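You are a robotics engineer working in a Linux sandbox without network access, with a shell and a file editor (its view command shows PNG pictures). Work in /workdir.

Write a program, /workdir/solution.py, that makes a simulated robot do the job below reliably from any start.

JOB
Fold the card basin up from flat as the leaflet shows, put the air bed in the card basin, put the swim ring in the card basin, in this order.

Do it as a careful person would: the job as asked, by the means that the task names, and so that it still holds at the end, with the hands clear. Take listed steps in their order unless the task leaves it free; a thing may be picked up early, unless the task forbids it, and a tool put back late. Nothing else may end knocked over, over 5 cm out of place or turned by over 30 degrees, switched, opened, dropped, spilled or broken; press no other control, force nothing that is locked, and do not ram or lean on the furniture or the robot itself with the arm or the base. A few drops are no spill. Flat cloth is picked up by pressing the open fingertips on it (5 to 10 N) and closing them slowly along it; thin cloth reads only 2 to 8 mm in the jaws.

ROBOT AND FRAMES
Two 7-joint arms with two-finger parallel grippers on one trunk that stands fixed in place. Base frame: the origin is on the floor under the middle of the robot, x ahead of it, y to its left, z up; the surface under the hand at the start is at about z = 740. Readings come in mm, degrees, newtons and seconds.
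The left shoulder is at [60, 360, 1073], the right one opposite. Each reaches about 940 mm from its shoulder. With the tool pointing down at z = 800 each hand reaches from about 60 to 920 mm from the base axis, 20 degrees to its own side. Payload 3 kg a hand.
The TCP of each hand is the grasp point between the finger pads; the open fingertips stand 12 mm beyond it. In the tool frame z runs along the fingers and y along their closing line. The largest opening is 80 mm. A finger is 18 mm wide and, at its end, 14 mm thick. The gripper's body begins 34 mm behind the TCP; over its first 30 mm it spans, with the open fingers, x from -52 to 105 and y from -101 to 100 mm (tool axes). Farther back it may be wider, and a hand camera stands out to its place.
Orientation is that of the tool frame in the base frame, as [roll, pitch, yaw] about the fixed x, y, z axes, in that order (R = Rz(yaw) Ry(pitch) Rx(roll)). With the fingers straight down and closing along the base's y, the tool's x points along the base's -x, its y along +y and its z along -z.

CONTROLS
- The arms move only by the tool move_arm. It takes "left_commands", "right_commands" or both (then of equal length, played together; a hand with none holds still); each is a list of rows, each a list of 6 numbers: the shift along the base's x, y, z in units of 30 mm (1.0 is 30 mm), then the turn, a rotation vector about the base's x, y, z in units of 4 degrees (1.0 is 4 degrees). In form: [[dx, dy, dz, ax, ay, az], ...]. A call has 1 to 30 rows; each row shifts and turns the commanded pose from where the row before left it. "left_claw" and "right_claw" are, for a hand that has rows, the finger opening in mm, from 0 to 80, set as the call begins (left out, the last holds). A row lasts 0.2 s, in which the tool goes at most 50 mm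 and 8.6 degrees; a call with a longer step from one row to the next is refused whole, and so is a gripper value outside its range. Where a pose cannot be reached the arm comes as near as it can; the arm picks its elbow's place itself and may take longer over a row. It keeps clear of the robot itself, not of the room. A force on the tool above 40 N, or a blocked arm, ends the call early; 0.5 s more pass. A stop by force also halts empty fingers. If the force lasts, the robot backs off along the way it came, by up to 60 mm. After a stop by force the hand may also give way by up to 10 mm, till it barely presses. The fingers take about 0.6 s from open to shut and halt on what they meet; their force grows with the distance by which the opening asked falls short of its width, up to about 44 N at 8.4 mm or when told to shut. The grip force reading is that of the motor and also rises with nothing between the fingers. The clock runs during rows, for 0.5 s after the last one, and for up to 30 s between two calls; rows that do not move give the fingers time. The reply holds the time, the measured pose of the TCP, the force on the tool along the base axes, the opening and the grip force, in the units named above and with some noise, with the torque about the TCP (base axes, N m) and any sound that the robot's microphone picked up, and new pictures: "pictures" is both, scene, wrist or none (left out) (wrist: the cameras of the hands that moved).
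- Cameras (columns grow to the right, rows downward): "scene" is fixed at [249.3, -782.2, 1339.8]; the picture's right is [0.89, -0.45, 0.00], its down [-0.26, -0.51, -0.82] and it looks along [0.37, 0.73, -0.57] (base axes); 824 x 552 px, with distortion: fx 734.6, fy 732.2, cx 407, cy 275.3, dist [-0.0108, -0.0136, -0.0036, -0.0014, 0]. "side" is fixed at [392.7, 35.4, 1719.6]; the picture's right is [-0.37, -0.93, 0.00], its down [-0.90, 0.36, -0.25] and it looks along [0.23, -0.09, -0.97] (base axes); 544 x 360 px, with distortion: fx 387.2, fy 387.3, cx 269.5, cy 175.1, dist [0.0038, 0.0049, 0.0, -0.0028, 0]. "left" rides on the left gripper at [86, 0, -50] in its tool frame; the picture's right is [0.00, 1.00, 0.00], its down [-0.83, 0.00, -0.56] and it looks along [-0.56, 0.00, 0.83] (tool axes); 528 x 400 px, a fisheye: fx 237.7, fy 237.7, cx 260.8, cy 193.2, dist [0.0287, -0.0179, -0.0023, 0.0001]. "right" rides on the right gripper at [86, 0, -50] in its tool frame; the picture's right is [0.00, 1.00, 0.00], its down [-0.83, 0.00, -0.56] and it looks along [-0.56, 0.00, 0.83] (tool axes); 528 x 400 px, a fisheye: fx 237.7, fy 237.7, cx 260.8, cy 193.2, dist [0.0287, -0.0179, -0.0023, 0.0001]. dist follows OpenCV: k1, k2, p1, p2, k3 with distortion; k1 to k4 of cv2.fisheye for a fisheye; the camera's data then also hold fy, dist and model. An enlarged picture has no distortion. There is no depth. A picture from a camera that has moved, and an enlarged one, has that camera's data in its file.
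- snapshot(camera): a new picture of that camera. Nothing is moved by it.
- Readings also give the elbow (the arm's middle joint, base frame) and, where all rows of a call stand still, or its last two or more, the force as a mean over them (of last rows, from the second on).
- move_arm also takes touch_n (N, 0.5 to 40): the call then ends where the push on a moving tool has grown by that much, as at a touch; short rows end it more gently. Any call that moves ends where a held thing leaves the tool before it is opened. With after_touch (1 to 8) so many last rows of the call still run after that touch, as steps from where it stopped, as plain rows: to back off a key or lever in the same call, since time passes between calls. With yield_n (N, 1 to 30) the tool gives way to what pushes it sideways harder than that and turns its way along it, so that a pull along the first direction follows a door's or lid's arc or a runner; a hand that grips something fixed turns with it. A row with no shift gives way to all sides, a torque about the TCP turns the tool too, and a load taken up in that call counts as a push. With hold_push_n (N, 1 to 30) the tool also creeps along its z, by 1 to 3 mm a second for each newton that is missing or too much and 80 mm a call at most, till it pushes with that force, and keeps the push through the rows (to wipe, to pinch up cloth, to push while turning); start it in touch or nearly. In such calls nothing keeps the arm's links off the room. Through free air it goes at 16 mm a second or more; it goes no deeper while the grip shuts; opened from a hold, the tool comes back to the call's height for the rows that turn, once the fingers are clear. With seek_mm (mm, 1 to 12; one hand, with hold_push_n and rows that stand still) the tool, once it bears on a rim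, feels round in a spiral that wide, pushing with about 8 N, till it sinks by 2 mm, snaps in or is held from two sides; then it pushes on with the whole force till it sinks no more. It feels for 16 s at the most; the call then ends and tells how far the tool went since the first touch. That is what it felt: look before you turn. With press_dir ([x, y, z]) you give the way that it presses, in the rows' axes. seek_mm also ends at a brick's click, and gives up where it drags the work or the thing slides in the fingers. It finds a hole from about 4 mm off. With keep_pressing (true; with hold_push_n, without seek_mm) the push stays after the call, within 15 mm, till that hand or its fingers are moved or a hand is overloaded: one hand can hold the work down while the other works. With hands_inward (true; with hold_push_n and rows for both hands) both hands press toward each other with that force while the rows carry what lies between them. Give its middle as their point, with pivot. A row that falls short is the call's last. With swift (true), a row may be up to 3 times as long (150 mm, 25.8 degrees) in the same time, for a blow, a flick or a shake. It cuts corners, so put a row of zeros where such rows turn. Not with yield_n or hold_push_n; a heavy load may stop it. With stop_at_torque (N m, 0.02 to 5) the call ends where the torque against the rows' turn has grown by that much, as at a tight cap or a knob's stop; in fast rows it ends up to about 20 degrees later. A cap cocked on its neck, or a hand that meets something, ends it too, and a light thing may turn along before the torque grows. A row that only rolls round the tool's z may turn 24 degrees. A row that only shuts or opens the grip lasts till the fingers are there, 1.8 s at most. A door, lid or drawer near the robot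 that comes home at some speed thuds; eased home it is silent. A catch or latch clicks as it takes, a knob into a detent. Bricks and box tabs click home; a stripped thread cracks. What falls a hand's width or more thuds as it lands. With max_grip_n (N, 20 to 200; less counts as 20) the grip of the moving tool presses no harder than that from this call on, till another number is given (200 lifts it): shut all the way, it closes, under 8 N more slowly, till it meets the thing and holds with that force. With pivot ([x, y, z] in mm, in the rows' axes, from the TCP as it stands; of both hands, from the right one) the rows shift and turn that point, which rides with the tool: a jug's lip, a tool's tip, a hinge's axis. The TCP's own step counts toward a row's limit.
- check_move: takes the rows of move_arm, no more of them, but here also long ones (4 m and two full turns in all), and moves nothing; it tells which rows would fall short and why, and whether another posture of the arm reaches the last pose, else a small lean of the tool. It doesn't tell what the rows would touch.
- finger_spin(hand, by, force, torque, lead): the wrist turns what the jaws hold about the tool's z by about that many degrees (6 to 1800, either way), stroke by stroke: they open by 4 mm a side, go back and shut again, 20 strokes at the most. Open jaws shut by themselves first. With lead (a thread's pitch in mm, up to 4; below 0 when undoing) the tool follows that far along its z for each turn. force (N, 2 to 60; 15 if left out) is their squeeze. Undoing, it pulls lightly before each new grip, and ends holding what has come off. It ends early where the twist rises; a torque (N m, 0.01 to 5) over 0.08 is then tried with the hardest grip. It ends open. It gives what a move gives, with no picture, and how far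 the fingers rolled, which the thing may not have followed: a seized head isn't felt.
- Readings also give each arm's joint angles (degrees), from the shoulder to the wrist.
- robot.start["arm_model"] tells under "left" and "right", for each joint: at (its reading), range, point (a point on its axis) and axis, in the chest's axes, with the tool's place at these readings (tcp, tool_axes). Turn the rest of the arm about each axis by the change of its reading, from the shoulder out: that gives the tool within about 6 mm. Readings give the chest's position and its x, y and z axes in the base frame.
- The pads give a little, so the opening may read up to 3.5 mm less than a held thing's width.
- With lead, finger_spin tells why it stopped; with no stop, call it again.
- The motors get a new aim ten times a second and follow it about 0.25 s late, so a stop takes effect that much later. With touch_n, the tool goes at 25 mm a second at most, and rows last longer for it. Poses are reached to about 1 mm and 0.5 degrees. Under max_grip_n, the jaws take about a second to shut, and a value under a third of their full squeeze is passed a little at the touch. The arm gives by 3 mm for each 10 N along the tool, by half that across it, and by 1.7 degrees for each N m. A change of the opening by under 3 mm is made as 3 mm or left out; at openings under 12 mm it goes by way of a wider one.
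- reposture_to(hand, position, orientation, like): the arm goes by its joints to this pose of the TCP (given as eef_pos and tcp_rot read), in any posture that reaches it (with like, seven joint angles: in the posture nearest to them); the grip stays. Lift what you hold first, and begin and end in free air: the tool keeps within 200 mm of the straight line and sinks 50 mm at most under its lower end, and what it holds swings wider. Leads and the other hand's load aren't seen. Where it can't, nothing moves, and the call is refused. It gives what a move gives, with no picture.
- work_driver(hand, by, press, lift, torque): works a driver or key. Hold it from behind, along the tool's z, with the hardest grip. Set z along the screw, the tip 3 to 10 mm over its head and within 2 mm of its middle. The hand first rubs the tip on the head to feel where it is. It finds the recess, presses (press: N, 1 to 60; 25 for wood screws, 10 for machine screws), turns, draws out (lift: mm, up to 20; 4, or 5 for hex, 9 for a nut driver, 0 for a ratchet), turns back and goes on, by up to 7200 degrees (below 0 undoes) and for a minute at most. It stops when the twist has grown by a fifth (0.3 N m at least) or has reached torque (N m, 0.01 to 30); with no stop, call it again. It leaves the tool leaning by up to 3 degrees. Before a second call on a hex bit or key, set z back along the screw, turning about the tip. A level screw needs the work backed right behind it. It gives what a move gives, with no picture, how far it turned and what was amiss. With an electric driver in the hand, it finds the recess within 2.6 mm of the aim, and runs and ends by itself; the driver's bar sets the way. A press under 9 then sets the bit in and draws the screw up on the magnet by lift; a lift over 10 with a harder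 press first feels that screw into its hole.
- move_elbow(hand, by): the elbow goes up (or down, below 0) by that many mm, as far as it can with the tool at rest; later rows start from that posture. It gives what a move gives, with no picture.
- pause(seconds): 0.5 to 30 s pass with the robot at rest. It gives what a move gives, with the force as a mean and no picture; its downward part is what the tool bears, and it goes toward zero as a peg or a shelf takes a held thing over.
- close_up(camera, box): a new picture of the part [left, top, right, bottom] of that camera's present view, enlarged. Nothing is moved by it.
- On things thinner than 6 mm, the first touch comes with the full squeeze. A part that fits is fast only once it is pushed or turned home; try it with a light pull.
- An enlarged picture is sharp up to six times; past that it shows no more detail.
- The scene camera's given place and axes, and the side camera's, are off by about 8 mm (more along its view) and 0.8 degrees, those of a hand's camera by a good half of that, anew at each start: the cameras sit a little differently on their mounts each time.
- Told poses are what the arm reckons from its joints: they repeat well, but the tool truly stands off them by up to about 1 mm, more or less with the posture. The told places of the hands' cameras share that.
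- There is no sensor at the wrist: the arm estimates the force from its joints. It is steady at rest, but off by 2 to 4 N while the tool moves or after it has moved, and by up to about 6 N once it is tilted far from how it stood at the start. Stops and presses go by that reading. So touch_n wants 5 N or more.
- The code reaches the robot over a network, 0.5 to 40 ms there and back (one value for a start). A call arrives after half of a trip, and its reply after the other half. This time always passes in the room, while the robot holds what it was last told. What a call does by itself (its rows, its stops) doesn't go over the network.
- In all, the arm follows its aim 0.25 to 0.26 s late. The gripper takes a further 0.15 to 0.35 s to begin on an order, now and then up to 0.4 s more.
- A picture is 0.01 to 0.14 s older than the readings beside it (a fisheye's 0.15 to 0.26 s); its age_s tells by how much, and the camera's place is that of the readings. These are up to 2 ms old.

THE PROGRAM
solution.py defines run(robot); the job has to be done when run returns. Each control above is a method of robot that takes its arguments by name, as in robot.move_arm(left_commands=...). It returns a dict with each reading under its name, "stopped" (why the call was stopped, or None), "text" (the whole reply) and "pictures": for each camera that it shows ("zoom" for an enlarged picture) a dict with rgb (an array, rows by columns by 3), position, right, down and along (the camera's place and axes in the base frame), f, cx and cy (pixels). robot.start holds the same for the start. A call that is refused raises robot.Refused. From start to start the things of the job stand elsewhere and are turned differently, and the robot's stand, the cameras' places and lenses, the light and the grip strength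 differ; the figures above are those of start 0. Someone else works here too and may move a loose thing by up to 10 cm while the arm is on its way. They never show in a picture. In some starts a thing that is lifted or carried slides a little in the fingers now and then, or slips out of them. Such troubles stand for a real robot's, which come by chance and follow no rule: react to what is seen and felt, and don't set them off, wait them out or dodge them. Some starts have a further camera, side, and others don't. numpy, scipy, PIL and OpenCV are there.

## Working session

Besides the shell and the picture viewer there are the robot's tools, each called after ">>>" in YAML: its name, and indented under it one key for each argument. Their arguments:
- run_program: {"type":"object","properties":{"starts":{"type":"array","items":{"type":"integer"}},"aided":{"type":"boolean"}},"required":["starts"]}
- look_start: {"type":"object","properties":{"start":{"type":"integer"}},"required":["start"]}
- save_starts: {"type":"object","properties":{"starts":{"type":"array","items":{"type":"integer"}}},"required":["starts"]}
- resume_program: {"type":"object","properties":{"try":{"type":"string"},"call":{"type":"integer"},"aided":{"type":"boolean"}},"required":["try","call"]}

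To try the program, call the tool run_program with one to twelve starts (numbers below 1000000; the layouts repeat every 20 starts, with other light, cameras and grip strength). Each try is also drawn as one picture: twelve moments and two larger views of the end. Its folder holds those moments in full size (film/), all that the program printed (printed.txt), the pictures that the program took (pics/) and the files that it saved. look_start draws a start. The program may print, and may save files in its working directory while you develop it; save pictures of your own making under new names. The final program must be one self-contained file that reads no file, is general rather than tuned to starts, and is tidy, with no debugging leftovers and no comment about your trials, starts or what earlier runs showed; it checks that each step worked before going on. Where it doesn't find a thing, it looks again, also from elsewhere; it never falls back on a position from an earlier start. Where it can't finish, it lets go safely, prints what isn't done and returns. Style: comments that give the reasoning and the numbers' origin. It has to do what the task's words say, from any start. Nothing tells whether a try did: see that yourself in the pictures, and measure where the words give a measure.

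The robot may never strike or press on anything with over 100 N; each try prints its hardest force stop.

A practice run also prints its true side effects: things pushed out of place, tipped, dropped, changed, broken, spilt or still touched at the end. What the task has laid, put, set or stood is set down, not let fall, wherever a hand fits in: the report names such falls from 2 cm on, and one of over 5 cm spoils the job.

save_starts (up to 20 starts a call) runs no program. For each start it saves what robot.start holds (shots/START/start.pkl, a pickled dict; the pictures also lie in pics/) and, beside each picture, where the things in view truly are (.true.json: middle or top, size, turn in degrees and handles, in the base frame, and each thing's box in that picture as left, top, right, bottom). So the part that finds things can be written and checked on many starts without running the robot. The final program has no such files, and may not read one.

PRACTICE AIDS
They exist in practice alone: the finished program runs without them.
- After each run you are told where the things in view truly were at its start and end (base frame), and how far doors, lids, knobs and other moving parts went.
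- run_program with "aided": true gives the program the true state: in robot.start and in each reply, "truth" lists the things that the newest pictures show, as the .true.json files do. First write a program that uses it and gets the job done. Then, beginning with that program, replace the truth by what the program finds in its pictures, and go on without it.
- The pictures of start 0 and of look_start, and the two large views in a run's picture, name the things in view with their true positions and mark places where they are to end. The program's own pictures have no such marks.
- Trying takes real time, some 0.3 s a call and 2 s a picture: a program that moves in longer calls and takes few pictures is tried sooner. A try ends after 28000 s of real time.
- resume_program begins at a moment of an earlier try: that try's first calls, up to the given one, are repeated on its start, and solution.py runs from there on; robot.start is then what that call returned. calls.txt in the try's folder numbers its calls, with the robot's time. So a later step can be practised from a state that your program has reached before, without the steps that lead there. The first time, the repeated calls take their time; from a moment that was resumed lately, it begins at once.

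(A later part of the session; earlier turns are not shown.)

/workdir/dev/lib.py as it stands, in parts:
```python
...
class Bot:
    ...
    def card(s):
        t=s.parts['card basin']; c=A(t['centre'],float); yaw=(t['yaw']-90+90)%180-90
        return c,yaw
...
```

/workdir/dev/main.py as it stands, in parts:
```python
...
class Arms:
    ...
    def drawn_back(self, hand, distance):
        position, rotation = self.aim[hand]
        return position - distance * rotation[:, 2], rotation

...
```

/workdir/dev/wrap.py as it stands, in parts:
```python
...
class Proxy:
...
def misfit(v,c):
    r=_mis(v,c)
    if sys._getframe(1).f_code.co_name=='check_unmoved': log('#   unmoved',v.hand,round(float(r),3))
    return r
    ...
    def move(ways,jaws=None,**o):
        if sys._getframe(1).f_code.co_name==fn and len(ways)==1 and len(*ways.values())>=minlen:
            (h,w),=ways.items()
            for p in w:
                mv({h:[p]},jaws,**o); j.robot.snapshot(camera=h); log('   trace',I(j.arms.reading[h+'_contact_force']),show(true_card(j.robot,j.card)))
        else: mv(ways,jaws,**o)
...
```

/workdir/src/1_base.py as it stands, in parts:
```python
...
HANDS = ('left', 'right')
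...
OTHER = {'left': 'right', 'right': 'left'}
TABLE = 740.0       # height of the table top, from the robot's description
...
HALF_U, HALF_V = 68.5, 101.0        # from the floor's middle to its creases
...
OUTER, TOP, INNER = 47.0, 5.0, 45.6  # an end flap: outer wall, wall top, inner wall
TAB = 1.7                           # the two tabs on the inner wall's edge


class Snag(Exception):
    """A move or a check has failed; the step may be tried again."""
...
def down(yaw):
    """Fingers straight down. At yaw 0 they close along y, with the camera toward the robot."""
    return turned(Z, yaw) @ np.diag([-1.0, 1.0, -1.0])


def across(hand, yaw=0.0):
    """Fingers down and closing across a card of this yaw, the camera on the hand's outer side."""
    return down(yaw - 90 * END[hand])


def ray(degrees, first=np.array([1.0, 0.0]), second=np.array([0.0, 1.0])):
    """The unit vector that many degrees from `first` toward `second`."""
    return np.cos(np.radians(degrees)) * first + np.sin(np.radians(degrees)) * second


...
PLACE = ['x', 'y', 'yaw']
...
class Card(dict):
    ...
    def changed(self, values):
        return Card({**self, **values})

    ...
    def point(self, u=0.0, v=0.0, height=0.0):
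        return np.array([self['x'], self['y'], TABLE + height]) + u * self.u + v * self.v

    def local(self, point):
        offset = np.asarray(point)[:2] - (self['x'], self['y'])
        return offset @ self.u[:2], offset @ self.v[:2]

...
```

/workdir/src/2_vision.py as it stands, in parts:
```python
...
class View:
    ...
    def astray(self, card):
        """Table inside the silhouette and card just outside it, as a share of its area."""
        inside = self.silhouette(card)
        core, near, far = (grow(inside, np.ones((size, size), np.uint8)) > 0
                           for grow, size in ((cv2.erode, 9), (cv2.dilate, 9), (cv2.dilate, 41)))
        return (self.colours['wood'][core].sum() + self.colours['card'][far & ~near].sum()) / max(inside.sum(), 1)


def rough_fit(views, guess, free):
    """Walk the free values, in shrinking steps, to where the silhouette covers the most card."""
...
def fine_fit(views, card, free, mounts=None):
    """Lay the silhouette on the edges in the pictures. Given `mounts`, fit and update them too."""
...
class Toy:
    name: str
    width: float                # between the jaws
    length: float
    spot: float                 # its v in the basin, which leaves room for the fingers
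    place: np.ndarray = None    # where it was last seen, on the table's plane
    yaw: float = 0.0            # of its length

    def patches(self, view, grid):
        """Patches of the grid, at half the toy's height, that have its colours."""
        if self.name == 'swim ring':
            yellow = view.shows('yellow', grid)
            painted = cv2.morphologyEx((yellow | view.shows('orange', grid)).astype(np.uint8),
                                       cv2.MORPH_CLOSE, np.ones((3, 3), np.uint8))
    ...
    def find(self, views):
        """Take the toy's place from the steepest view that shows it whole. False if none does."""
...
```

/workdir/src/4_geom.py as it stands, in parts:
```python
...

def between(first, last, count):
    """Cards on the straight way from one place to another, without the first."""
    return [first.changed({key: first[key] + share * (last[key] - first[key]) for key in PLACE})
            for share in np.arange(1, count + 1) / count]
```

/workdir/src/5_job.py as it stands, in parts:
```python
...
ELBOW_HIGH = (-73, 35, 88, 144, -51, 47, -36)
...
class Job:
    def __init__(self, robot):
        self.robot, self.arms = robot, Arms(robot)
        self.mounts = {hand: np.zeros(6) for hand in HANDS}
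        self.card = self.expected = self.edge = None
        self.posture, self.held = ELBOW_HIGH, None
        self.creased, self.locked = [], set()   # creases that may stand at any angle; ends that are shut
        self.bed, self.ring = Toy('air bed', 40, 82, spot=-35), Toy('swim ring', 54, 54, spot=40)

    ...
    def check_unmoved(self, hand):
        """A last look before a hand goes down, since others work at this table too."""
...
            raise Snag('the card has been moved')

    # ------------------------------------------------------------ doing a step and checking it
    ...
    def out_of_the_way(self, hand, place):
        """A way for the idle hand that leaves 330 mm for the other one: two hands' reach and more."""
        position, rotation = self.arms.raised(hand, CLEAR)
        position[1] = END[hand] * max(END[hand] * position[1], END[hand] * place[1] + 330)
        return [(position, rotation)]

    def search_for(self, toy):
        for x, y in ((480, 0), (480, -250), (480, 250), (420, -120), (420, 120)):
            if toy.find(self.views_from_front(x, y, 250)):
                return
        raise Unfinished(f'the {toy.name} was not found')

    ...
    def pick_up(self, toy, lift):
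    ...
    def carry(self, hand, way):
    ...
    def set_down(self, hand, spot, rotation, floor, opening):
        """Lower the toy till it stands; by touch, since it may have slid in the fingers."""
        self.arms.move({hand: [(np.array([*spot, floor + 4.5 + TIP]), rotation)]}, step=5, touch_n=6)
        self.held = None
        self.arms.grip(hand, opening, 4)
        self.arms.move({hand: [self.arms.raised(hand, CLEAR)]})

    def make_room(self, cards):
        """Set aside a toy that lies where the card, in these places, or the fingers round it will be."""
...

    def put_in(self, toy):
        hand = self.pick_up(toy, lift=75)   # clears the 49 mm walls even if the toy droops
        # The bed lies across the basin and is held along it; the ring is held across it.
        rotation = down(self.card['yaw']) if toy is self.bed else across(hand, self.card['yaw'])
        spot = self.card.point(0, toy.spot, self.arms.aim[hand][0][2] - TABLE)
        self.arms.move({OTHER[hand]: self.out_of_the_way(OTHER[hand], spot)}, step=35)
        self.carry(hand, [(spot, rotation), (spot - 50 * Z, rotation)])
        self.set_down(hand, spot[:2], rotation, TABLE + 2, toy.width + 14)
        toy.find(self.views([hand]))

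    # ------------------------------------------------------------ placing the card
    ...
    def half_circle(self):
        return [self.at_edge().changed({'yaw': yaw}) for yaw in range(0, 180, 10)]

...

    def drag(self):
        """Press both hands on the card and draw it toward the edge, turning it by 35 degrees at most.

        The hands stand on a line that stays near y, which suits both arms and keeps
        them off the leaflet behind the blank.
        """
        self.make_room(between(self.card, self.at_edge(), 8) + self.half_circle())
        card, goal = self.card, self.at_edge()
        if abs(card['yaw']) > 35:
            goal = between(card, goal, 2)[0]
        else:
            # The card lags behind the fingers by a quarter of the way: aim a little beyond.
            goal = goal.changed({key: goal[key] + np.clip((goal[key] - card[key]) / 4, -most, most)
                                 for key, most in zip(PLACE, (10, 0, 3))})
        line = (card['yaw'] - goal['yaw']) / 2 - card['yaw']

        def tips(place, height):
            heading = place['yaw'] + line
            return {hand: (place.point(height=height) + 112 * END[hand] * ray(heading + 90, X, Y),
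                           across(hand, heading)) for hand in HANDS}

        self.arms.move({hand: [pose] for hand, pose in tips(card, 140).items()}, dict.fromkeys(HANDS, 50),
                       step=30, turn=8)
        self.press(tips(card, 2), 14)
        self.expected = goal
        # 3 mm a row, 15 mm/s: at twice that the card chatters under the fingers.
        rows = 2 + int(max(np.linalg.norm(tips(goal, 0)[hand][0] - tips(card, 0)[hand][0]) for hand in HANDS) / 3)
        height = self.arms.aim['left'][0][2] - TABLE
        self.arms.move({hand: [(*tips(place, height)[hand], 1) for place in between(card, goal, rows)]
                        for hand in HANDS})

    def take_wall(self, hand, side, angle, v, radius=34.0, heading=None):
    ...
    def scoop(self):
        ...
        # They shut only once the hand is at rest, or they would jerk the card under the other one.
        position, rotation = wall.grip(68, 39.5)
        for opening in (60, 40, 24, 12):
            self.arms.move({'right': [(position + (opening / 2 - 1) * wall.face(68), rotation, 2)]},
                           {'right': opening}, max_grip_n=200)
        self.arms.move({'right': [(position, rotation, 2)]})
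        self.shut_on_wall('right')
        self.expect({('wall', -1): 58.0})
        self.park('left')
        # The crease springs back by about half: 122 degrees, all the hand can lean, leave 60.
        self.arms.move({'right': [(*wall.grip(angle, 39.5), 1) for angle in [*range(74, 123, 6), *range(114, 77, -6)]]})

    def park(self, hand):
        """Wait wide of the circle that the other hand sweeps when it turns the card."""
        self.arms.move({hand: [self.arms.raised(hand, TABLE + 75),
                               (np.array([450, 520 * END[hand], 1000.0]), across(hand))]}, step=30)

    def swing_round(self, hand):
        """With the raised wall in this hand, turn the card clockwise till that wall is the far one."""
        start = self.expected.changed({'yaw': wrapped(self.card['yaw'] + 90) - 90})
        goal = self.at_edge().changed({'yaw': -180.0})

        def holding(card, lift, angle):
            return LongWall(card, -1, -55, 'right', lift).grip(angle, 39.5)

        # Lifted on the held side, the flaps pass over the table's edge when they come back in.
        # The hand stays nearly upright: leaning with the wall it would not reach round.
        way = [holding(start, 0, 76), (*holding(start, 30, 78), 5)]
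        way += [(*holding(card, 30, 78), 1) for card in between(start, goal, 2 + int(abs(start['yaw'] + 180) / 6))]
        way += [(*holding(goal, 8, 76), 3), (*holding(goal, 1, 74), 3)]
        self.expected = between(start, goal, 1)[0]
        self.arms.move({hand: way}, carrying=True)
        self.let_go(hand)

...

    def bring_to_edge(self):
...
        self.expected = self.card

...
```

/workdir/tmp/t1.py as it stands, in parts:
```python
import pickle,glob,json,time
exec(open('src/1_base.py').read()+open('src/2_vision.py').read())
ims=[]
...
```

View /workdir/runs/071_start4/film.png

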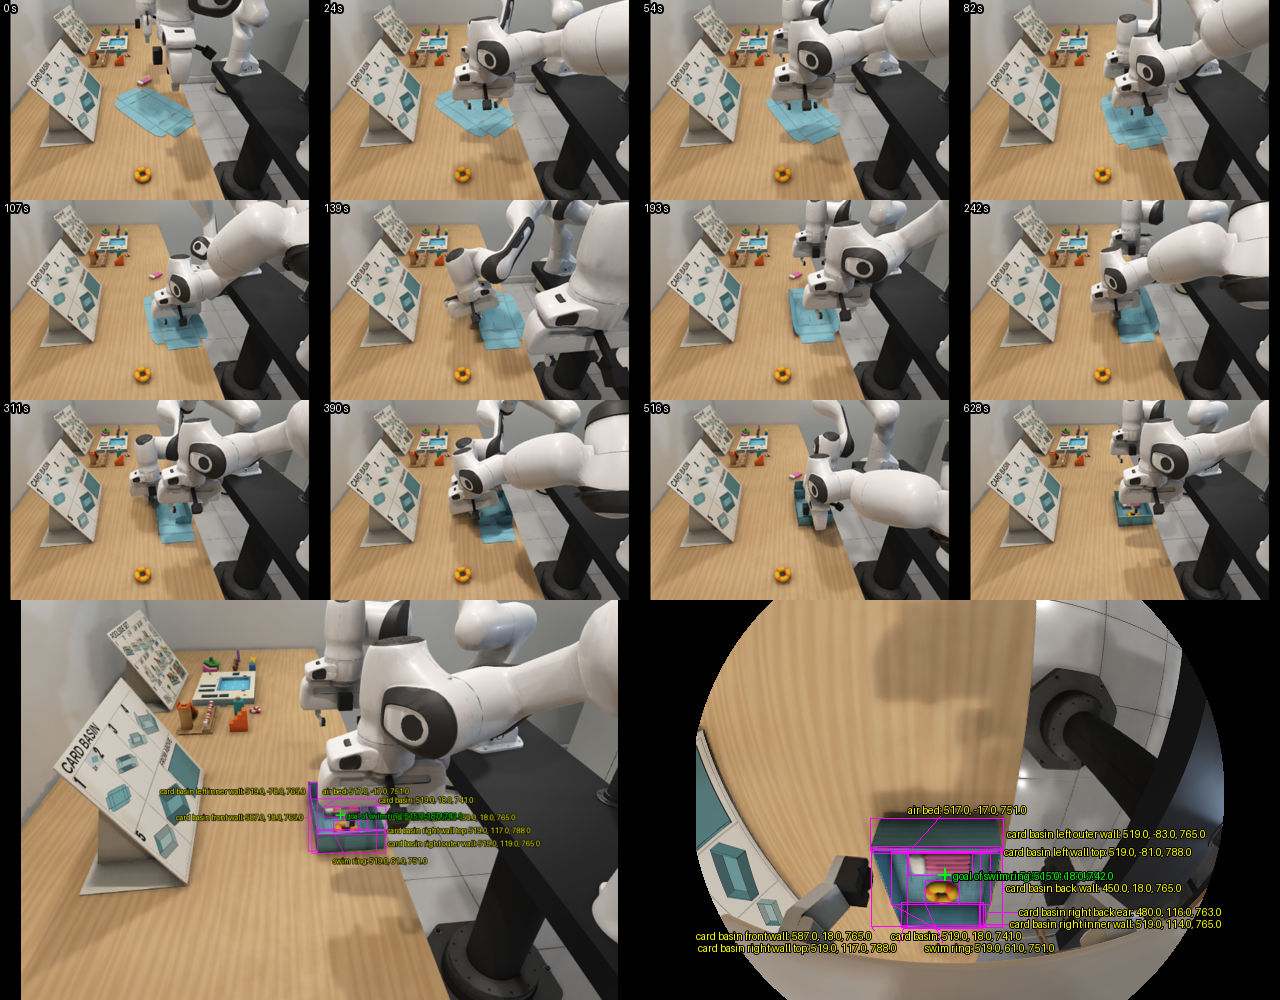

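```bash
cd /workdir; ./lg 071 bad | grep -v -E "held thing left|changed by as much|heard" | cut -c1-250; ./lg 071_start1 | head -40 | cut -c1-150; grep -h "unmoved" runs/071*/log.txt | awk '{print $4}' | sort -n | tail -5
```

```text
### runs/071_start1/
#40 [58] drag:960 l:(457,36,754) F(0,0,1) w49.0 s48(126,-77,48,0) r:(472,-187,755) F(-1,0,0) w49.0 s38(138,-76,38,-20) >> stopped in row 3 (right hand): the force on the tool passed its limit at 40 N (the readings are from after t
!! draw the blank to the table's edge: stopped in row 3 (right hand): the force on the tool passed its limit at 40 N (the readings are from after the stop)
#58 [90] drag:960 l:(382,147,754) F(-1,0,2) w49.0 s44(147,-87,41,-6) r:(355,-75,755) F(0,2,0) w49.0 s37(143,-80,36,15) >> stopped in row 4 (right hand): the force on the tool passed its limit at 40 N (the readings are from after t
!! draw the blank to the table's edge: stopped in row 4 (right hand): the force on the tool passed its limit at 40 N (the readings are from after the stop)
#101 [150] press:930 l:(365,105,754) F(-3,4,23) w75.7 s28(146,-75,28,3) r:(271,-4,785) F(0,-1,1) w80.0 s-28(150,-66,2,47)
#103 [158] scoop:1002 l:(365,105,754) F(-3,4,25) w75.7 s28(146,-75,28,3) r:(316,-4,793) F(-2,0,2) w80.0 s-16(148,-58,3,25)
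#104 [159] scoop:1008 l:(365,105,754) F(-2,4,23) w75.7 s28(146,-75,28,3) r:(308,-4,789) F(-3,1,0) w60.3 s-17(149,-58,3,27)
#105 [160] scoop:1008 l:(365,104,754) F(-3,4,23) w75.7 s28(146,-75,28,3) r:(299,-4,785) F(-2,-2,-1) w40.5 s-18(149,-59,2,29)
#106 [162] scoop:1008 l:(365,104,754) F(-2,3,23) w75.7 s28(146,-75,28,3) r:(291,-4,782) F(-4,1,1) w24.8 s-18(149,-59,2,30)
#108 [163] scoop:1010 l:(365,104,754) F(-2,3,23) w75.7 s28(146,-75,27,3) r:(281,-4,778) F(-2,1,0) w11.8 s-19(150,-59,1,32)
#109 [164] shut_on_wall:975 l:(365,104,754) F(-3,4,24) w75.7 s28(146,-75,27,3) r:(281,-4,778) F(0,2,1) w1.8 s-19(150,-59,1,32)
#127 [207] press:930 l:(365,108,754) F(-4,3,24) w75.7 s28(146,-76,27,3) r:(271,-2,785) F(0,0,1) w79.8 s-29(151,-62,0,43)
#128 [214] scoop:1002 l:(365,108,754) F(-4,3,23) w75.7 s28(146,-76,27,3) r:(309,-2,791) F(-2,0,-1) w79.9 s-21(148,-59,2,30)
#129 [215] scoop:1002 l:(365,108,754) F(-4,3,24) w75.7 s28(146,-76,27,3) r:(316,-2,793) F(-3,0,-1) w79.9 s-17(148,-55,3,23)
#130 [216] scoop:1008 l:(366,108,754) F(-3,2,24) w75.7 s28(146,-76,27,3) r:(308,-2,789) F(-2,0,1) w60.1 s-17(149,-55,2,24)
#131 [217] scoop:1008 l:(366,108,754) F(-3,2,23) w75.7 s28(146,-76,27,3) r:(299,-2,785) F(-2,0,0) w40.3 s-18(149,-55,2,26)
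#132 [219] scoop:1008 l:(366,108,754) F(-3,2,24) w75.7 s28(146,-76,27,3) r:(291,-2,782) F(-2,0,-1) w24.5 s-19(150,-55,1,28)
#133 [220] scoop:1008 l:(366,108,754) F(-3,2,24) w75.7 s28(146,-76,27,3) r:(285,-2,779) F(-3,1,0) w11.8 s-19(149,-58,2,31)
#134 [221] scoop:1010 l:(366,108,754) F(-4,2,24) w75.7 s28(146,-76,27,3) r:(281,-2,778) F(-2,-1,0) w11.7 s-19(150,-58,1,32)
#135 [222] shut_on_wall:975 l:(366,108,754) F(-4,2,24) w75.7 s28(146,-76,27,3) r:(281,-2,778) F(0,0,1) w1.8 s-19(150,-59,1,32)
#136 [223] park:1019 l:(365,108,755) F(-2,-1,1) w75.7 s28(146,-76,27,3) r:(281,-2,778) F(1,0,1) w1.8 s-19(150,-59,1,32) >> stopped in row 2 (left hand): the force on the tool passed its limit at 40 N (the readings are from after t
!! lift the second long wall: stopped in row 2 (left hand): the force on the tool passed its limit at 40 N (the readings are from after the stop)
#165 [264] press:930 l:(363,106,754) F(-3,4,24) w75.7 s28(146,-76,27,3) r:(268,-3,785) F(-1,-2,2) w80.0 s-28(151,-63,1,45)
#166 [270] scoop:1002 l:(363,106,754) F(-3,3,24) w75.7 s28(146,-76,27,3) r:(305,-3,791) F(-3,0,-1) w80.0 s-21(149,-60,2,32)
#167 [271] scoop:1002 l:(363,106,754) F(-3,3,23) w75.7 s28(146,-76,27,3) r:(314,-4,793) F(-2,1,-1) w80.0 s-17(149,-56,2,24)
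#168 [273] scoop:1008 l:(363,106,754) F(-3,3,24) w75.7 s28(146,-76,27,3) r:(304,-4,789) F(-3,-2,0) w60.2 s-18(149,-56,2,26)
#169 [274] scoop:1008 l:(363,106,754) F(-3,3,24) w75.7 s28(146,-76,27,3) r:(296,-4,785) F(-2,0,1) w40.5 s-19(150,-57,1,28)
#170 [275] scoop:1008 l:(363,106,754) F(-3,3,24) w75.7 s28(146,-76,27,3) r:(288,-4,782) F(-2,1,0) w24.8 s-19(150,-56,2,29)
#171 [276] scoop:1008 l:(363,106,754) F(-2,3,24) w75.7 s28(146,-76,27,3) r:(282,-4,780) F(-2,0,1) w11.9 s-19(150,-56,1,30)
#172 [277] scoop:1010 l:(363,106,754) F(-2,2,23) w75.7 s28(146,-76,27,3) r:(278,-4,778) F(-2,0,2) w11.9 s-20(150,-56,1,30)
#173 [278] shut_on_wall:975 l:(363,106,754) F(-3,3,24) w75.7 s28(146,-76,27,3) r:(278,-4,778) F(-1,-1,2) w1.8 s-20(150,-56,1,30)
!! Done: the basin is folded, with the air bed and the swim ring in it.
### runs/071_start2/
!! Done: the basin is folded, with the air bed and the swim ring in it.
### runs/071_start4/
#108 [164] press:930 l:(509,106,754) F(-6,6,23) w75.9 s37(126,-68,40,-17) r:(415,-3,785) F(0,2,1) w80.1 s28(135,-105,44,39)
!! Done: the basin is folded, with the air bed and the swim ring in it.
### runs/071_start5/
!! Done: the basin is folded, with the air bed and the swim ring in it.
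### runs/071_start6/
!! Done: the basin is folded, with the air bed and the swim ring in it.
### runs/071_start7/
!! Done: the basin is folded, with the air bed and the swim ring in it.
### runs/071_start1/
== #11 survey est (516.3,-136.7,17.4) W 0 0   bed(543,-417)e(-2,-1) ring(526,129)e(1,-2)
        true (516.0,-136.0,18.0) W 0 0
   edge 281.61386138613864 {'left': [2.64, -1.13, -3.29, -0.4, -0.24, 0.37], 'right': [1.42, 2.58, 3.22, 0.11, -0.53, 0.11]}
== #32 look est (516.3,-136.7,17.4) W 0 0   bed(543,-417)e(-2,-1) ring(450,345)e(-1,1)
        true (516.0,-136.0,18.0) W 0 0
#40 [58] drag:960 l:(457,36,754) F(0,0,1) w49.0 s48(126,-77,48,0) r:(472,-187,755) F(-1,0,0) w49.0 s38(138,-76,38,-20) >> stopped in row 3 (right hand
!! draw the blank to the table's edge: stopped in row 3 (right hand): the force on the tool passed its limit at 40 N (the readings are from after the 
== #49 look est (478.9,-77.8,14.7) W 0 0   bed(544,-417)e(-1,-1) ring(450,345)e(-1,1)
        true (478.0,-77.0,15.0) W 0 0
#58 [90] drag:960 l:(382,147,754) F(-1,0,2) w49.0 s44(147,-87,41,-6) r:(355,-75,755) F(0,2,0) w49.0 s37(143,-80,36,15) >> stopped in row 4 (right hand
!! draw the blank to the table's edge: stopped in row 4 (right hand): the force on the tool passed its limit at 40 N (the readings are from after the 
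== #67 look est (398.9,28.8,7.4) W 0 0   bed(544,-417)e(-1,-1) ring(450,345)e(-1,1)
        true (398.0,30.0,8.0) W 0 0
== #81 look est (373.5,48.8,3.6) W 0 0   bed(544,-417)e(-1,-1) ring(450,345)e(-1,1)
        true (373.0,49.0,4.0) W 0 0
== #95 look est (365.2,50.1,-0.2) W 0 0   bed(544,-417)e(-1,-1) ring(453,343)e(2,-1)
        true (365.0,50.0,0.0) W 0 0
#101 [150] press:930 l:(365,105,754) F(-3,4,23) w75.7 s28(146,-75,28,3) r:(271,-4,785) F(0,-1,1) w80.0 s-28(150,-66,2,47)
#103 [158] scoop:1002 l:(365,105,754) F(-3,4,25) w75.7 s28(146,-75,28,3) r:(316,-4,793) F(-2,0,2) w80.0 s-16(148,-58,3,25)
#104 [159] scoop:1008 l:(365,105,754) F(-2,4,23) w75.7 s28(146,-75,28,3) r:(308,-4,789) F(-3,1,0) w60.3 s-17(149,-58,3,27)
#105 [160] scoop:1008 l:(365,104,754) F(-3,4,23) w75.7 s28(146,-75,28,3) r:(299,-4,785) F(-2,-2,-1) w40.5 s-18(149,-59,2,29)
#106 [162] scoop:1008 l:(365,104,754) F(-2,3,23) w75.7 s28(146,-75,28,3) r:(291,-4,782) F(-4,1,1) w24.8 s-18(149,-59,2,30)
#108 [163] scoop:1010 l:(365,104,754) F(-2,3,23) w75.7 s28(146,-75,27,3) r:(281,-4,778) F(-2,1,0) w11.8 s-19(150,-59,1,32)
#109 [164] shut_on_wall:975 l:(365,104,754) F(-3,4,24) w75.7 s28(146,-75,27,3) r:(281,-4,778) F(0,2,1) w1.8 s-19(150,-59,1,32)
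== #121 look est (365.2,53.0,179.9) W 57 1   bed(544,-417)e(-1,-1) ring(453,343)e(2,-1)
        true (365.0,53.0,180.0) W 58 1 E 0 0 0 1 R 0 0 0 L 0 0 0
#127 [207] press:930 l:(365,108,754) F(-4,3,24) w75.7 s28(146,-76,27,3) r:(271,-2,785) F(0,0,1) w79.8 s-29(151,-62,0,43)
#128 [214] scoop:1002 l:(365,108,754) F(-4,3,23) w75.7 s28(146,-76,27,3) r:(309,-2,791) F(-2,0,-1) w79.9 s-21(148,-59,2,30)
#129 [215] scoop:1002 l:(365,108,754) F(-4,3,24) w75.7 s28(146,-76,27,3) r:(316,-2,793) F(-3,0,-1) w79.9 s-17(148,-55,3,23)
#130 [216] scoop:1008 l:(366,108,754) F(-3,2,24) w75.7 s28(146,-76,27,3) r:(308,-2,789) F(-2,0,1) w60.1 s-17(149,-55,2,24)
#131 [217] scoop:1008 l:(366,108,754) F(-3,2,23) w75.7 s28(146,-76,27,3) r:(299,-2,785) F(-2,0,0) w40.3 s-18(149,-55,2,26)
#132 [219] scoop:1008 l:(366,108,754) F(-3,2,24) w75.7 s28(146,-76,27,3) r:(291,-2,782) F(-2,0,-1) w24.5 s-19(150,-55,1,28)
#133 [220] scoop:1008 l:(366,108,754) F(-3,2,24) w75.7 s28(146,-76,27,3) r:(285,-2,779) F(-3,1,0) w11.8 s-19(149,-58,2,31)
#134 [221] scoop:1010 l:(366,108,754) F(-4,2,24) w75.7 s28(146,-76,27,3) r:(281,-2,778) F(-2,-1,0) w11.7 s-19(150,-58,1,32)
#135 [222] shut_on_wall:975 l:(366,108,754) F(-4,2,24) w75.7 s28(146,-76,27,3) r:(281,-2,778) F(0,0,1) w1.8 s-19(150,-59,1,32)
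#136 [223] park:1019 l:(365,108,755) F(-2,-1,1) w75.7 s28(146,-76,27,3) r:(281,-2,778) F(1,0,1) w1.8 s-19(150,-59,1,32) >> stopped in row 2 (left hand
!! lift the second long wall: stopped in row 2 (left hand): the force on the tool passed its limit at 40 N (the readings are from after the stop)
== #145 look est (388.7,55.3,2.7) W 39 57   bed(544,-417)e(-1,-1) ring(453,343)e(2,-1)
        true (389.0,56.0,3.0) W 35 58 E 1 0 0 0 R 0 0 0 L 0 0 0
0.015
0.016
0.016
0.018
0.022Exception ignored on flushing sys.stdout:
BrokenPipeError: [Errno 32] Broken pipe
```

```bash
cd /workdir; python3 - <<'P'
def edit(p,pairs):
    s=open(p).read()
    for a,b in pairs:
        assert s.count(a)==1,(s.count(a),a)
        s=s.replace(a,b)
    open(p,'w').write(s)
edit('src/4_geom.py',[('''def between(first, last, count):
    """Cards on the straight way from one place to another, without the first."""
    return [first.changed({key: first[key] + share * (last[key] - first[key]) for key in PLACE})
            for share in np.arange(1, count + 1) / count]
''','''def part_way(first, last, share):
    """The card that share of the straight way from one place to another."""
    return first.changed({key: first[key] + share * (last[key] - first[key]) for key in PLACE})


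def between(first, last, count):
    """Cards in even steps from one place to another, without the first."""
    return [part_way(first, last, share) for share in np.arange(1, count + 1) / count]
''')])
edit('src/2_vision.py',[('''    spot: float                 # its v in the basin, which leaves room for the fingers
''','')])
edit('src/5_job.py',[
("goal = between(card, goal, 2)[0]","goal = part_way(card, goal, 0.5)"),
("self.expected = between(start, goal, 1)[0]","self.expected = part_way(start, goal, 1)"),
('''        # 3 mm a row, 15 mm/s: at twice that the card chatters under the fingers.
        rows = 2 + int(max(np.linalg.norm(tips(goal, 0)[hand][0] - tips(card, 0)[hand][0]) for hand in HANDS) / 3)
        height = self.arms.aim['left'][0][2] - TABLE
        self.arms.move({hand: [(*tips(place, height)[hand], 1) for place in between(card, goal, rows)]
                        for hand in HANDS})
''','''        # Any sudden slip under a pressing finger is felt as a blow. So each call of 30 rows
        # sets off at 0.5 mm a row, and goes no faster than 3 mm a row (15 mm/s).
        distance = max(np.linalg.norm(tips(goal, 0)[hand][0] - tips(card, 0)[hand][0]) for hand in HANDS)
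        travel = np.cumsum(np.minimum(3, 0.5 + np.arange(300) % 30 / 4))
        places = [part_way(card, goal, gone / distance) for gone in travel[travel < distance]] + [goal]
        height = self.arms.aim['left'][0][2] - TABLE
        self.arms.move({hand: [(*tips(place, height)[hand], 1) for place in places] for hand in HANDS})
        self.ease_off(*HANDS)
'''),
('''    def drag(self):''','''    def ease_off(self, *hands):
        """Take the press off slowly, so that the fingertips don't skid as they leave the card."""
        self.arms.move({hand: [self.arms.drawn_back(hand, 12)] for hand in hands}, step=2)

    def drag(self):'''),
('''        self.park('left')
        # The crease''','''        self.ease_off('left')
        self.park('left')
        # The crease'''),
('''        if self.views([hand])[0].astray(self.card) > 0.03:     # a shift of about 10 mm
            raise Snag('the card has been moved')
''','''        # 3 per cent is a shift of about 10 mm. Right after an alarm the card has just been
        # measured anew, and only a gross misfit counts.
        self.alarmed = self.views([hand])[0].astray(self.card) > (0.07 if self.alarmed else 0.03)
        if self.alarmed:
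            raise Snag('the card has been moved')
'''),
("self.posture, self.held = ELBOW_HIGH, None","self.posture, self.held, self.alarmed = ELBOW_HIGH, None, False"),
("Toy('air bed', 40, 82, spot=-35), Toy('swim ring', 54, 54, spot=40)","Toy('air bed', 40, 82), Toy('swim ring', 54, 54)"),
('''    def put_in(self, toy):
        hand = self.pick_up(toy, lift=75)   # clears the 49 mm walls even if the toy droops
        # The bed lies across the basin and is held along it; the ring is held across it.
        rotation = down(self.card['yaw']) if toy is self.bed else across(hand, self.card['yaw'])
        spot = self.card.point(0, toy.spot, self.arms.aim[hand][0][2] - TABLE)
        self.arms.move({OTHER[hand]: self.out_of_the_way(OTHER[hand], spot)}, step=35)
        self.carry(hand, [(spot, rotation), (spot - 50 * Z, rotation)])
        self.set_down(hand, spot[:2], rotation, TABLE + 2, toy.width + 14)
        toy.find(self.views([hand]))
''','''    def berth(self, toy):
        """The v for a toy: the bed's leaves room for a finger, the ring gets the wider gap beside it."""
        if toy is self.bed:
            return -35.0
        v = self.card.local(self.bed.place)[1]
        side = -np.sign(v)
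        extent = np.abs(ray(self.bed.yaw - self.card['yaw'])) @ (self.bed.width, self.bed.length) / 2
        return side * min((side * v + extent + INSIDE_V) / 2, INSIDE_V - toy.width / 2 - 5)

    def put_in(self, toy):
        if toy.place is None:
            self.search_for(toy)
            return
        berth = self.berth(toy)
        hand = self.pick_up(toy, lift=70)   # clears the 49 mm walls even if the toy droops
        for _ in range(3):
            # The bed lies across the basin and is held along it; the ring is held across it.
            rotation = down(self.card['yaw']) if toy is self.bed else across(hand, self.card['yaw'])
            spot = self.card.point(0, berth, self.arms.aim[hand][0][2] - TABLE)
            self.arms.move({OTHER[hand]: self.out_of_the_way(OTHER[hand], spot)}, step=35)
            self.carry(hand, [(spot, rotation)])
            views = self.views()
            if max(view.astray(self.card) for view in views) <= 0.03:
                break
            self.card = fine_fit(views, rough_fit(views, self.card, PLACE), PLACE)
        self.carry(hand, [(spot - 45 * Z, rotation)])
        self.set_down(hand, spot[:2], rotation, TABLE + 2, toy.width + 14)
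        toy.place = None
        toy.find(self.views([hand]))
'''),
('''    def bring_to_edge(self):
''','''    def bring_to_edge(self):
        self.make_room(self.half_circle())
'''),
])
edit('src/1_base.py',[('''TAB = 1.7                           # the two tabs on the inner wall's edge
''','''TAB = 1.7                           # the two tabs on the inner wall's edge
INSIDE_V = HALF_V - TOP - 1         # from the middle to the inner face of a finished end wall
''')])
edit('dev/wrap.py',[("=='check_unmoved'","in('check_unmoved','<genexpr>')")])
P
./mk dev
```

```text
(no output)
```

>>> run_program:
  starts: [3,8,9,10,11,12,21]
  aided: true

```text
start 3: the program crashed; ended at 41 s after 36 calls; force stops 0; side effects: none; picture: runs/072_start3/film.png
truly, at the start (base frame, mm): card basin middle [568.0, -106.0, 741.0], turned 92.0 degrees; air bed middle [601.0, -362.0, 749.0], turned 178.0 degrees; card basin top [565.0, -106.0, 742.0], turned 92.0 degrees; swim ring middle [513.0, 273.0, 749.0], turned -103.0 degrees; card basin left inner wall middle [576.0, -282.0, 741.0], turned to 0.0 degrees (shut 90.0, open 0.0); card basin left wall top middle [575.0, -256.0, 741.0], turned to 0.0 degrees (shut 90.0, open 0.0); card basin left back ear middle [483.0, -238.0, 741.0], turned to 0.0 degrees (shut 90.0, open 0.0); card basin left outer wall middle [574.0, -230.0, 741.0], turned to 0.0 degrees (shut 90.0, open 0.0); card basin left front ear middle [664.0, -231.0, 741.0], turned to 0.0 degrees (shut 90.0, open 0.0); card basin back wall middle [476.0, -110.0, 741.0], turned to -0.0 degrees (shut 90.0, open 0.0); card basin right inner wall middle [561.0, 69.0, 741.0], turned to 0.0 degrees (shut 90.0, open 0.0); card basin front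 wall middle [661.0, -102.0, 741.0], turned to 0.0 degrees (shut 90.0, open 0.0); tower staircase middle [675.0, -550.0, 775.0], turned -90.0 degrees; card basin right wall top middle [562.0, 44.0, 741.0], turned to 0.0 degrees (shut 90.0, open 0.0); card basin right outer wall middle [563.0, 18.0, 741.0], turned to 0.0 degrees (shut 90.0, open 0.0); card basin right front ear middle [654.0, 26.0, 741.0], turned to 0.0 degrees (shut 90.0, open 0.0)
truly, at the end (base frame, mm): card basin middle [568.0, -106.0, 741.0], turned 92.0 degrees; air bed middle [601.0, -362.0, 749.0], turned 178.0 degrees; card basin top [565.0, -106.0, 742.0], turned 92.0 degrees; swim ring middle [462.0, 345.0, 749.0], turned -104.0 degrees; card basin left outer wall middle [574.0, -230.0, 741.0], turned to 0.0 degrees (shut 90.0, open 0.0); card basin right outer wall middle [563.0, 18.0, 741.0], turned to 0.0 degrees (shut 90.0, open 0.0); card basin right wall top middle [562.0, 44.0, 741.0], turned to 0.0 degrees (shut 90.0, open 0.0); card basin left wall top middle [575.0, -256.0, 741.0], turned to 0.0 degrees (shut 90.0, open 0.0); card basin right inner wall middle [561.0, 69.0, 741.0], turned to 0.0 degrees (shut 90.0, open 0.0); card basin left inner wall middle [576.0, -282.0, 741.0], turned to 0.0 degrees (shut 90.0, open 0.0); card basin right front ear middle [654.0, 26.0, 741.0], turned to 0.0 degrees (shut 90.0, open 0.0); card basin left back ear middle [483.0, -238.0, 741.0], turned to 0.0 degrees (shut 90.0, open 0.0); card basin left front ear middle [664.0, -231.0, 741.0], turned to 0.0 degrees (shut 90.0, open 0.0); card basin right back ear middle [473.0, 19.0, 741.0], turned to 0.0 degrees (shut 90.0, open 0.0); card basin front wall middle [661.0, -102.0, 741.0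], turned to 0.0 degrees (shut 90.0, open 0.0); card basin back wall middle [476.0, -110.0, 741.0], turned to -0.0 degrees (shut 90.0, open 0.0)
truly, parts that move: card basin left inner wall turns from 90 (shut) to 0 (open) degrees: 0 at the start, 0 to 0 on the way, 0 at the end; card basin left wall top turns from 90 (shut) to 0 (open) degrees: 0 at the start, 0 to 0 on the way, 0 at the end; card basin left back ear turns from 90 (shut) to 0 (open) degrees: 0 at the start, 0 to 0 on the way, 0 at the end; card basin left outer wall turns from 90 (shut) to 0 (open) degrees: 0 at the start, 0 to 0 on the way, 0 at the end; card basin left front ear turns from 90 (shut) to 0 (open) degrees: 0 at the start, 0 to 0 on the way, 0 at the end; card basin back wall turns from 90 (shut) to 0 (open) degrees: -0 at the start, -0 to -0 on the way, -0 at the end; card basin right inner wall turns from 90 (shut) to 0 (open) degrees: 0 at the start, 0 to 0 on the way, 0 at the end; card basin front wall turns from 90 (shut) to 0 (open) degrees: 0 at the start, 0 to 0 on the way, 0 at the end
Traceback (most recent call last):
  File "/workdir/dev/wrap.py", line 71, in run
    try: M.run(Proxy(robot))
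         ~~~~~^^^^^^^^^^^^^^
  File "/workdir/dev/main.py", line 1300, in run
    to_do[0][1]()
    ~~~~~~~~~~~^^
  File "/workdir/dev/main.py", line 1273, in fold_basin
    self.achieve('lift the first long wall', self.first_wall_is_far, self.turn_first_wall_away)
    ~~~~~~~~~~~~^^^^^^^^^^^^^^^^^^^^^^^^^^^^^^^^^^^^^^^^^^^^^^^^^^^^^^^^^^^^^^^^^^^^^^^^^^^^^^^
  File "/workdir/dev/main.py", line 755, in achieve
    act()
    ~~~^^
  File "/workdir/dev/main.py", line 1077, in turn_first_wall_away
    self.bring_to_edge()
    ~~~~~~~~~~~~~~~~~~^^
  File "/workdir/dev/main.py", line 1097, in bring_to_edge
    self.achieve("draw the blank to the table's edge", self.overhangs, self.drag, tries=10)
    ~~~~~~~~~~~~^^^^^^^^^^^^^^^^^^^^^^^^^^^^^^^^^^^^^^^^^^^^^^^^^^^^^^^^^^^^^^^^^^^^^^^^^^^
  File "/workdir/dev/main.py", line 755, in achieve
    act()
    ~~~^^
  File "/workdir/dev/main.py", line 986, in drag
    self.press(tips(card, 2), 14)
    ~~~~~~~~~~^^^^^^^^^^^^^^^^^^^
  File "/workdir/dev/main.py", line 955, in press
    self.check_unmoved('left')
    ~~~~~~~~~~~~~~~~~~^^^^^^^^
  File "/workdir/dev/main.py", line 742, in check_unmoved
    self.alarmed = self.views([hand])[0].astray(self.card) > (0.07 if self.alarmed else 0.03)
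                   ~~~~~~~~~~~~~~~~~~~~~~~~~~~~^^^^^^^^^^^
  File "/workdir/dev/wrap.py", line 63, in misfit
    if sys._getframe(1).f_code.co_namein('check_unmoved','<genexpr>'): log('#   unmoved',v.hand,round(float(r),3))
       ^^^^^^^^^^^^^^^^^^^^^^^^^^^^^^^^^
AttributeError: 'code' object has no attribute 'co_namein'. Did you mean: 'co_name'?

start 8: the program crashed; ended at 42 s after 36 calls; force stops 0; side effects: none; picture: runs/072_start8/film.png
truly, at the start (base frame, mm): card basin middle [586.0, -117.0, 741.0], turned -82.0 degrees; air bed middle [667.0, -374.0, 749.0], turned 164.0 degrees; card basin top [590.0, -116.0, 742.0], turned -82.0 degrees; swim ring middle [665.0, 217.0, 749.0], turned -96.0 degrees; card basin right front ear middle [514.0, -256.0, 741.0], turned to 0.0 degrees (shut 90.0, open 0.0); card basin front wall middle [495.0, -129.0, 741.0], turned to 0.0 degrees (shut 90.0, open 0.0); card basin right wall top middle [607.0, -265.0, 741.0], turned to 0.0 degrees (shut 90.0, open 0.0); card basin right outer wall middle [603.0, -240.0, 741.0], turned to 0.0 degrees (shut 90.0, open 0.0); card basin right inner wall middle [610.0, -291.0, 741.0], turned to 0.0 degrees (shut 90.0, open 0.0); card basin left inner wall middle [562.0, 58.0, 741.0], turned to 0.0 degrees (shut 90.0, open 0.0); card basin left wall top middle [566.0, 32.0, 741.0], turned to 0.0 degrees (shut 90.0, open 0.0); card basin left back ear middle [658.0, 23.0, 741.0], turned to 0.0 degrees (shut 90.0, open 0.0); card basin left outer wall middle [569.0, 7.0, 741.0], turned to 0.0 degrees (shut 90.0, open 0.0); card basin right back ear middle [694.0, -232.0, 741.0], turned to 0.0 degrees (shut 90.0, open 0.0); card basin left front ear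 middle [479.0, -1.0, 741.0], turned to 0.0 degrees (shut 90.0, open 0.0); card basin back wall middle [678.0, -104.0, 741.0], turned to 0.0 degrees (shut 90.0, open 0.0)
truly, at the end (base frame, mm): card basin middle [586.0, -117.0, 741.0], turned -82.0 degrees; air bed middle [667.0, -374.0, 749.0], turned 164.0 degrees; card basin top [590.0, -116.0, 742.0], turned -82.0 degrees; swim ring middle [562.0, 345.0, 749.0], turned -96.0 degrees; card basin right outer wall middle [603.0, -240.0, 741.0], turned to 0.0 degrees (shut 90.0, open 0.0); card basin left outer wall middle [569.0, 7.0, 741.0], turned to 0.0 degrees (shut 90.0, open 0.0); card basin right wall top middle [607.0, -265.0, 741.0], turned to 0.0 degrees (shut 90.0, open 0.0); card basin left wall top middle [566.0, 32.0, 741.0], turned to 0.0 degrees (shut 90.0, open 0.0); card basin right inner wall middle [610.0, -291.0, 741.0], turned to 0.0 degrees (shut 90.0, open 0.0); card basin left inner wall middle [562.0, 58.0, 741.0], turned to 0.0 degrees (shut 90.0, open 0.0); card basin right front ear middle [514.0, -256.0, 741.0], turned to 0.0 degrees (shut 90.0, open 0.0); card basin left back ear middle [658.0, 23.0, 741.0], turned to 0.0 degrees (shut 90.0, open 0.0); card basin right back ear middle [694.0, -232.0, 741.0], turned to 0.0 degrees (shut 90.0, open 0.0); card basin left front ear middle [479.0, -1.0, 741.0], turned to 0.0 degrees (shut 90.0, open 0.0); card basin front wall middle [495.0, -129.0, 741.0], turned to 0.0 degrees (shut 90.0, open 0.0); card basin back wall middle [678.0, -104.0, 741.0], turned to 0.0 degrees (shut 90.0, open 0.0)
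truly, parts that move: card basin right front ear turns from 90 (shut) to 0 (open) degrees: 0 at the start, 0 to 0 on the way, 0 at the end; card basin front wall turns from 90 (shut) to 0 (open) degrees: 0 at the start, 0 to 0 on the way, 0 at the end; card basin right wall top turns from 90 (shut) to 0 (open) degrees: 0 at the start, 0 to 0 on the way, 0 at the end; card basin right outer wall turns from 90 (shut) to 0 (open) degrees: 0 at the start, 0 to 0 on the way, 0 at the end; card basin right inner wall turns from 90 (shut) to 0 (open) degrees: 0 at the start, 0 to 0 on the way, 0 at the end; card basin left inner wall turns from 90 (shut) to 0 (open) degrees: 0 at the start, 0 to 0 on the way, 0 at the end; card basin left wall top turns from 90 (shut) to 0 (open) degrees: 0 at the start, 0 to 0 on the way, 0 at the end; card basin left back ear turns from 90 (shut) to 0 (open) degrees: 0 at the start, 0 to 0 on the way, 0 at the end
Traceback (most recent call last):
  File "/workdir/dev/wrap.py", line 71, in run
    try: M.run(Proxy(robot))
         ~~~~~^^^^^^^^^^^^^^
  File "/workdir/dev/main.py", line 1300, in run
    to_do[0][1]()
    ~~~~~~~~~~~^^
  File "/workdir/dev/main.py", line 1273, in fold_basin
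    self.achieve('lift the first long wall', self.first_wall_is_far, self.turn_first_wall_away)
    ~~~~~~~~~~~~^^^^^^^^^^^^^^^^^^^^^^^^^^^^^^^^^^^^^^^^^^^^^^^^^^^^^^^^^^^^^^^^^^^^^^^^^^^^^^^
  File "/workdir/dev/main.py", line 755, in achieve
    act()
    ~~~^^
  File "/workdir/dev/main.py", line 1077, in turn_first_wall_away
    self.bring_to_edge()
    ~~~~~~~~~~~~~~~~~~^^
  File "/workdir/dev/main.py", line 1097, in bring_to_edge
    self.achieve("draw the blank to the table's edge", self.overhangs, self.drag, tries=10)
    ~~~~~~~~~~~~^^^^^^^^^^^^^^^^^^^^^^^^^^^^^^^^^^^^^^^^^^^^^^^^^^^^^^^^^^^^^^^^^^^^^^^^^^^
  File "/workdir/dev/main.py", line 755, in achieve
    act()
    ~~~^^
  File "/workdir/dev/main.py", line 986, in drag
    self.press(tips(card, 2), 14)
    ~~~~~~~~~~^^^^^^^^^^^^^^^^^^^
  File "/workdir/dev/main.py", line 955, in press
    self.check_unmoved('left')
    ~~~~~~~~~~~~~~~~~~^^^^^^^^
  File "/workdir/dev/main.py", line 742, in check_unmoved
    self.alarmed = self.views([hand])[0].astray(self.card) > (0.07 if self.alarmed else 0.03)
                   ~~~~~~~~~~~~~~~~~~~~~~~~~~~~^^^^^^^^^^^
  File "/workdir/dev/wrap.py", line 63, in misfit
    if sys._getframe(1).f_code.co_namein('check_unmoved','<genexpr>'): log('#   unmoved',v.hand,round(float(r),3))
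       ^^^^^^^^^^^^^^^^^^^^^^^^^^^^^^^^^
AttributeError: 'code' object has no attribute 'co_namein'. Did you mean: 'co_name'?

start 9: the program crashed; ended at 17 s after 15 calls; force stops 0; side effects: none; picture: runs/072_start9/film.png
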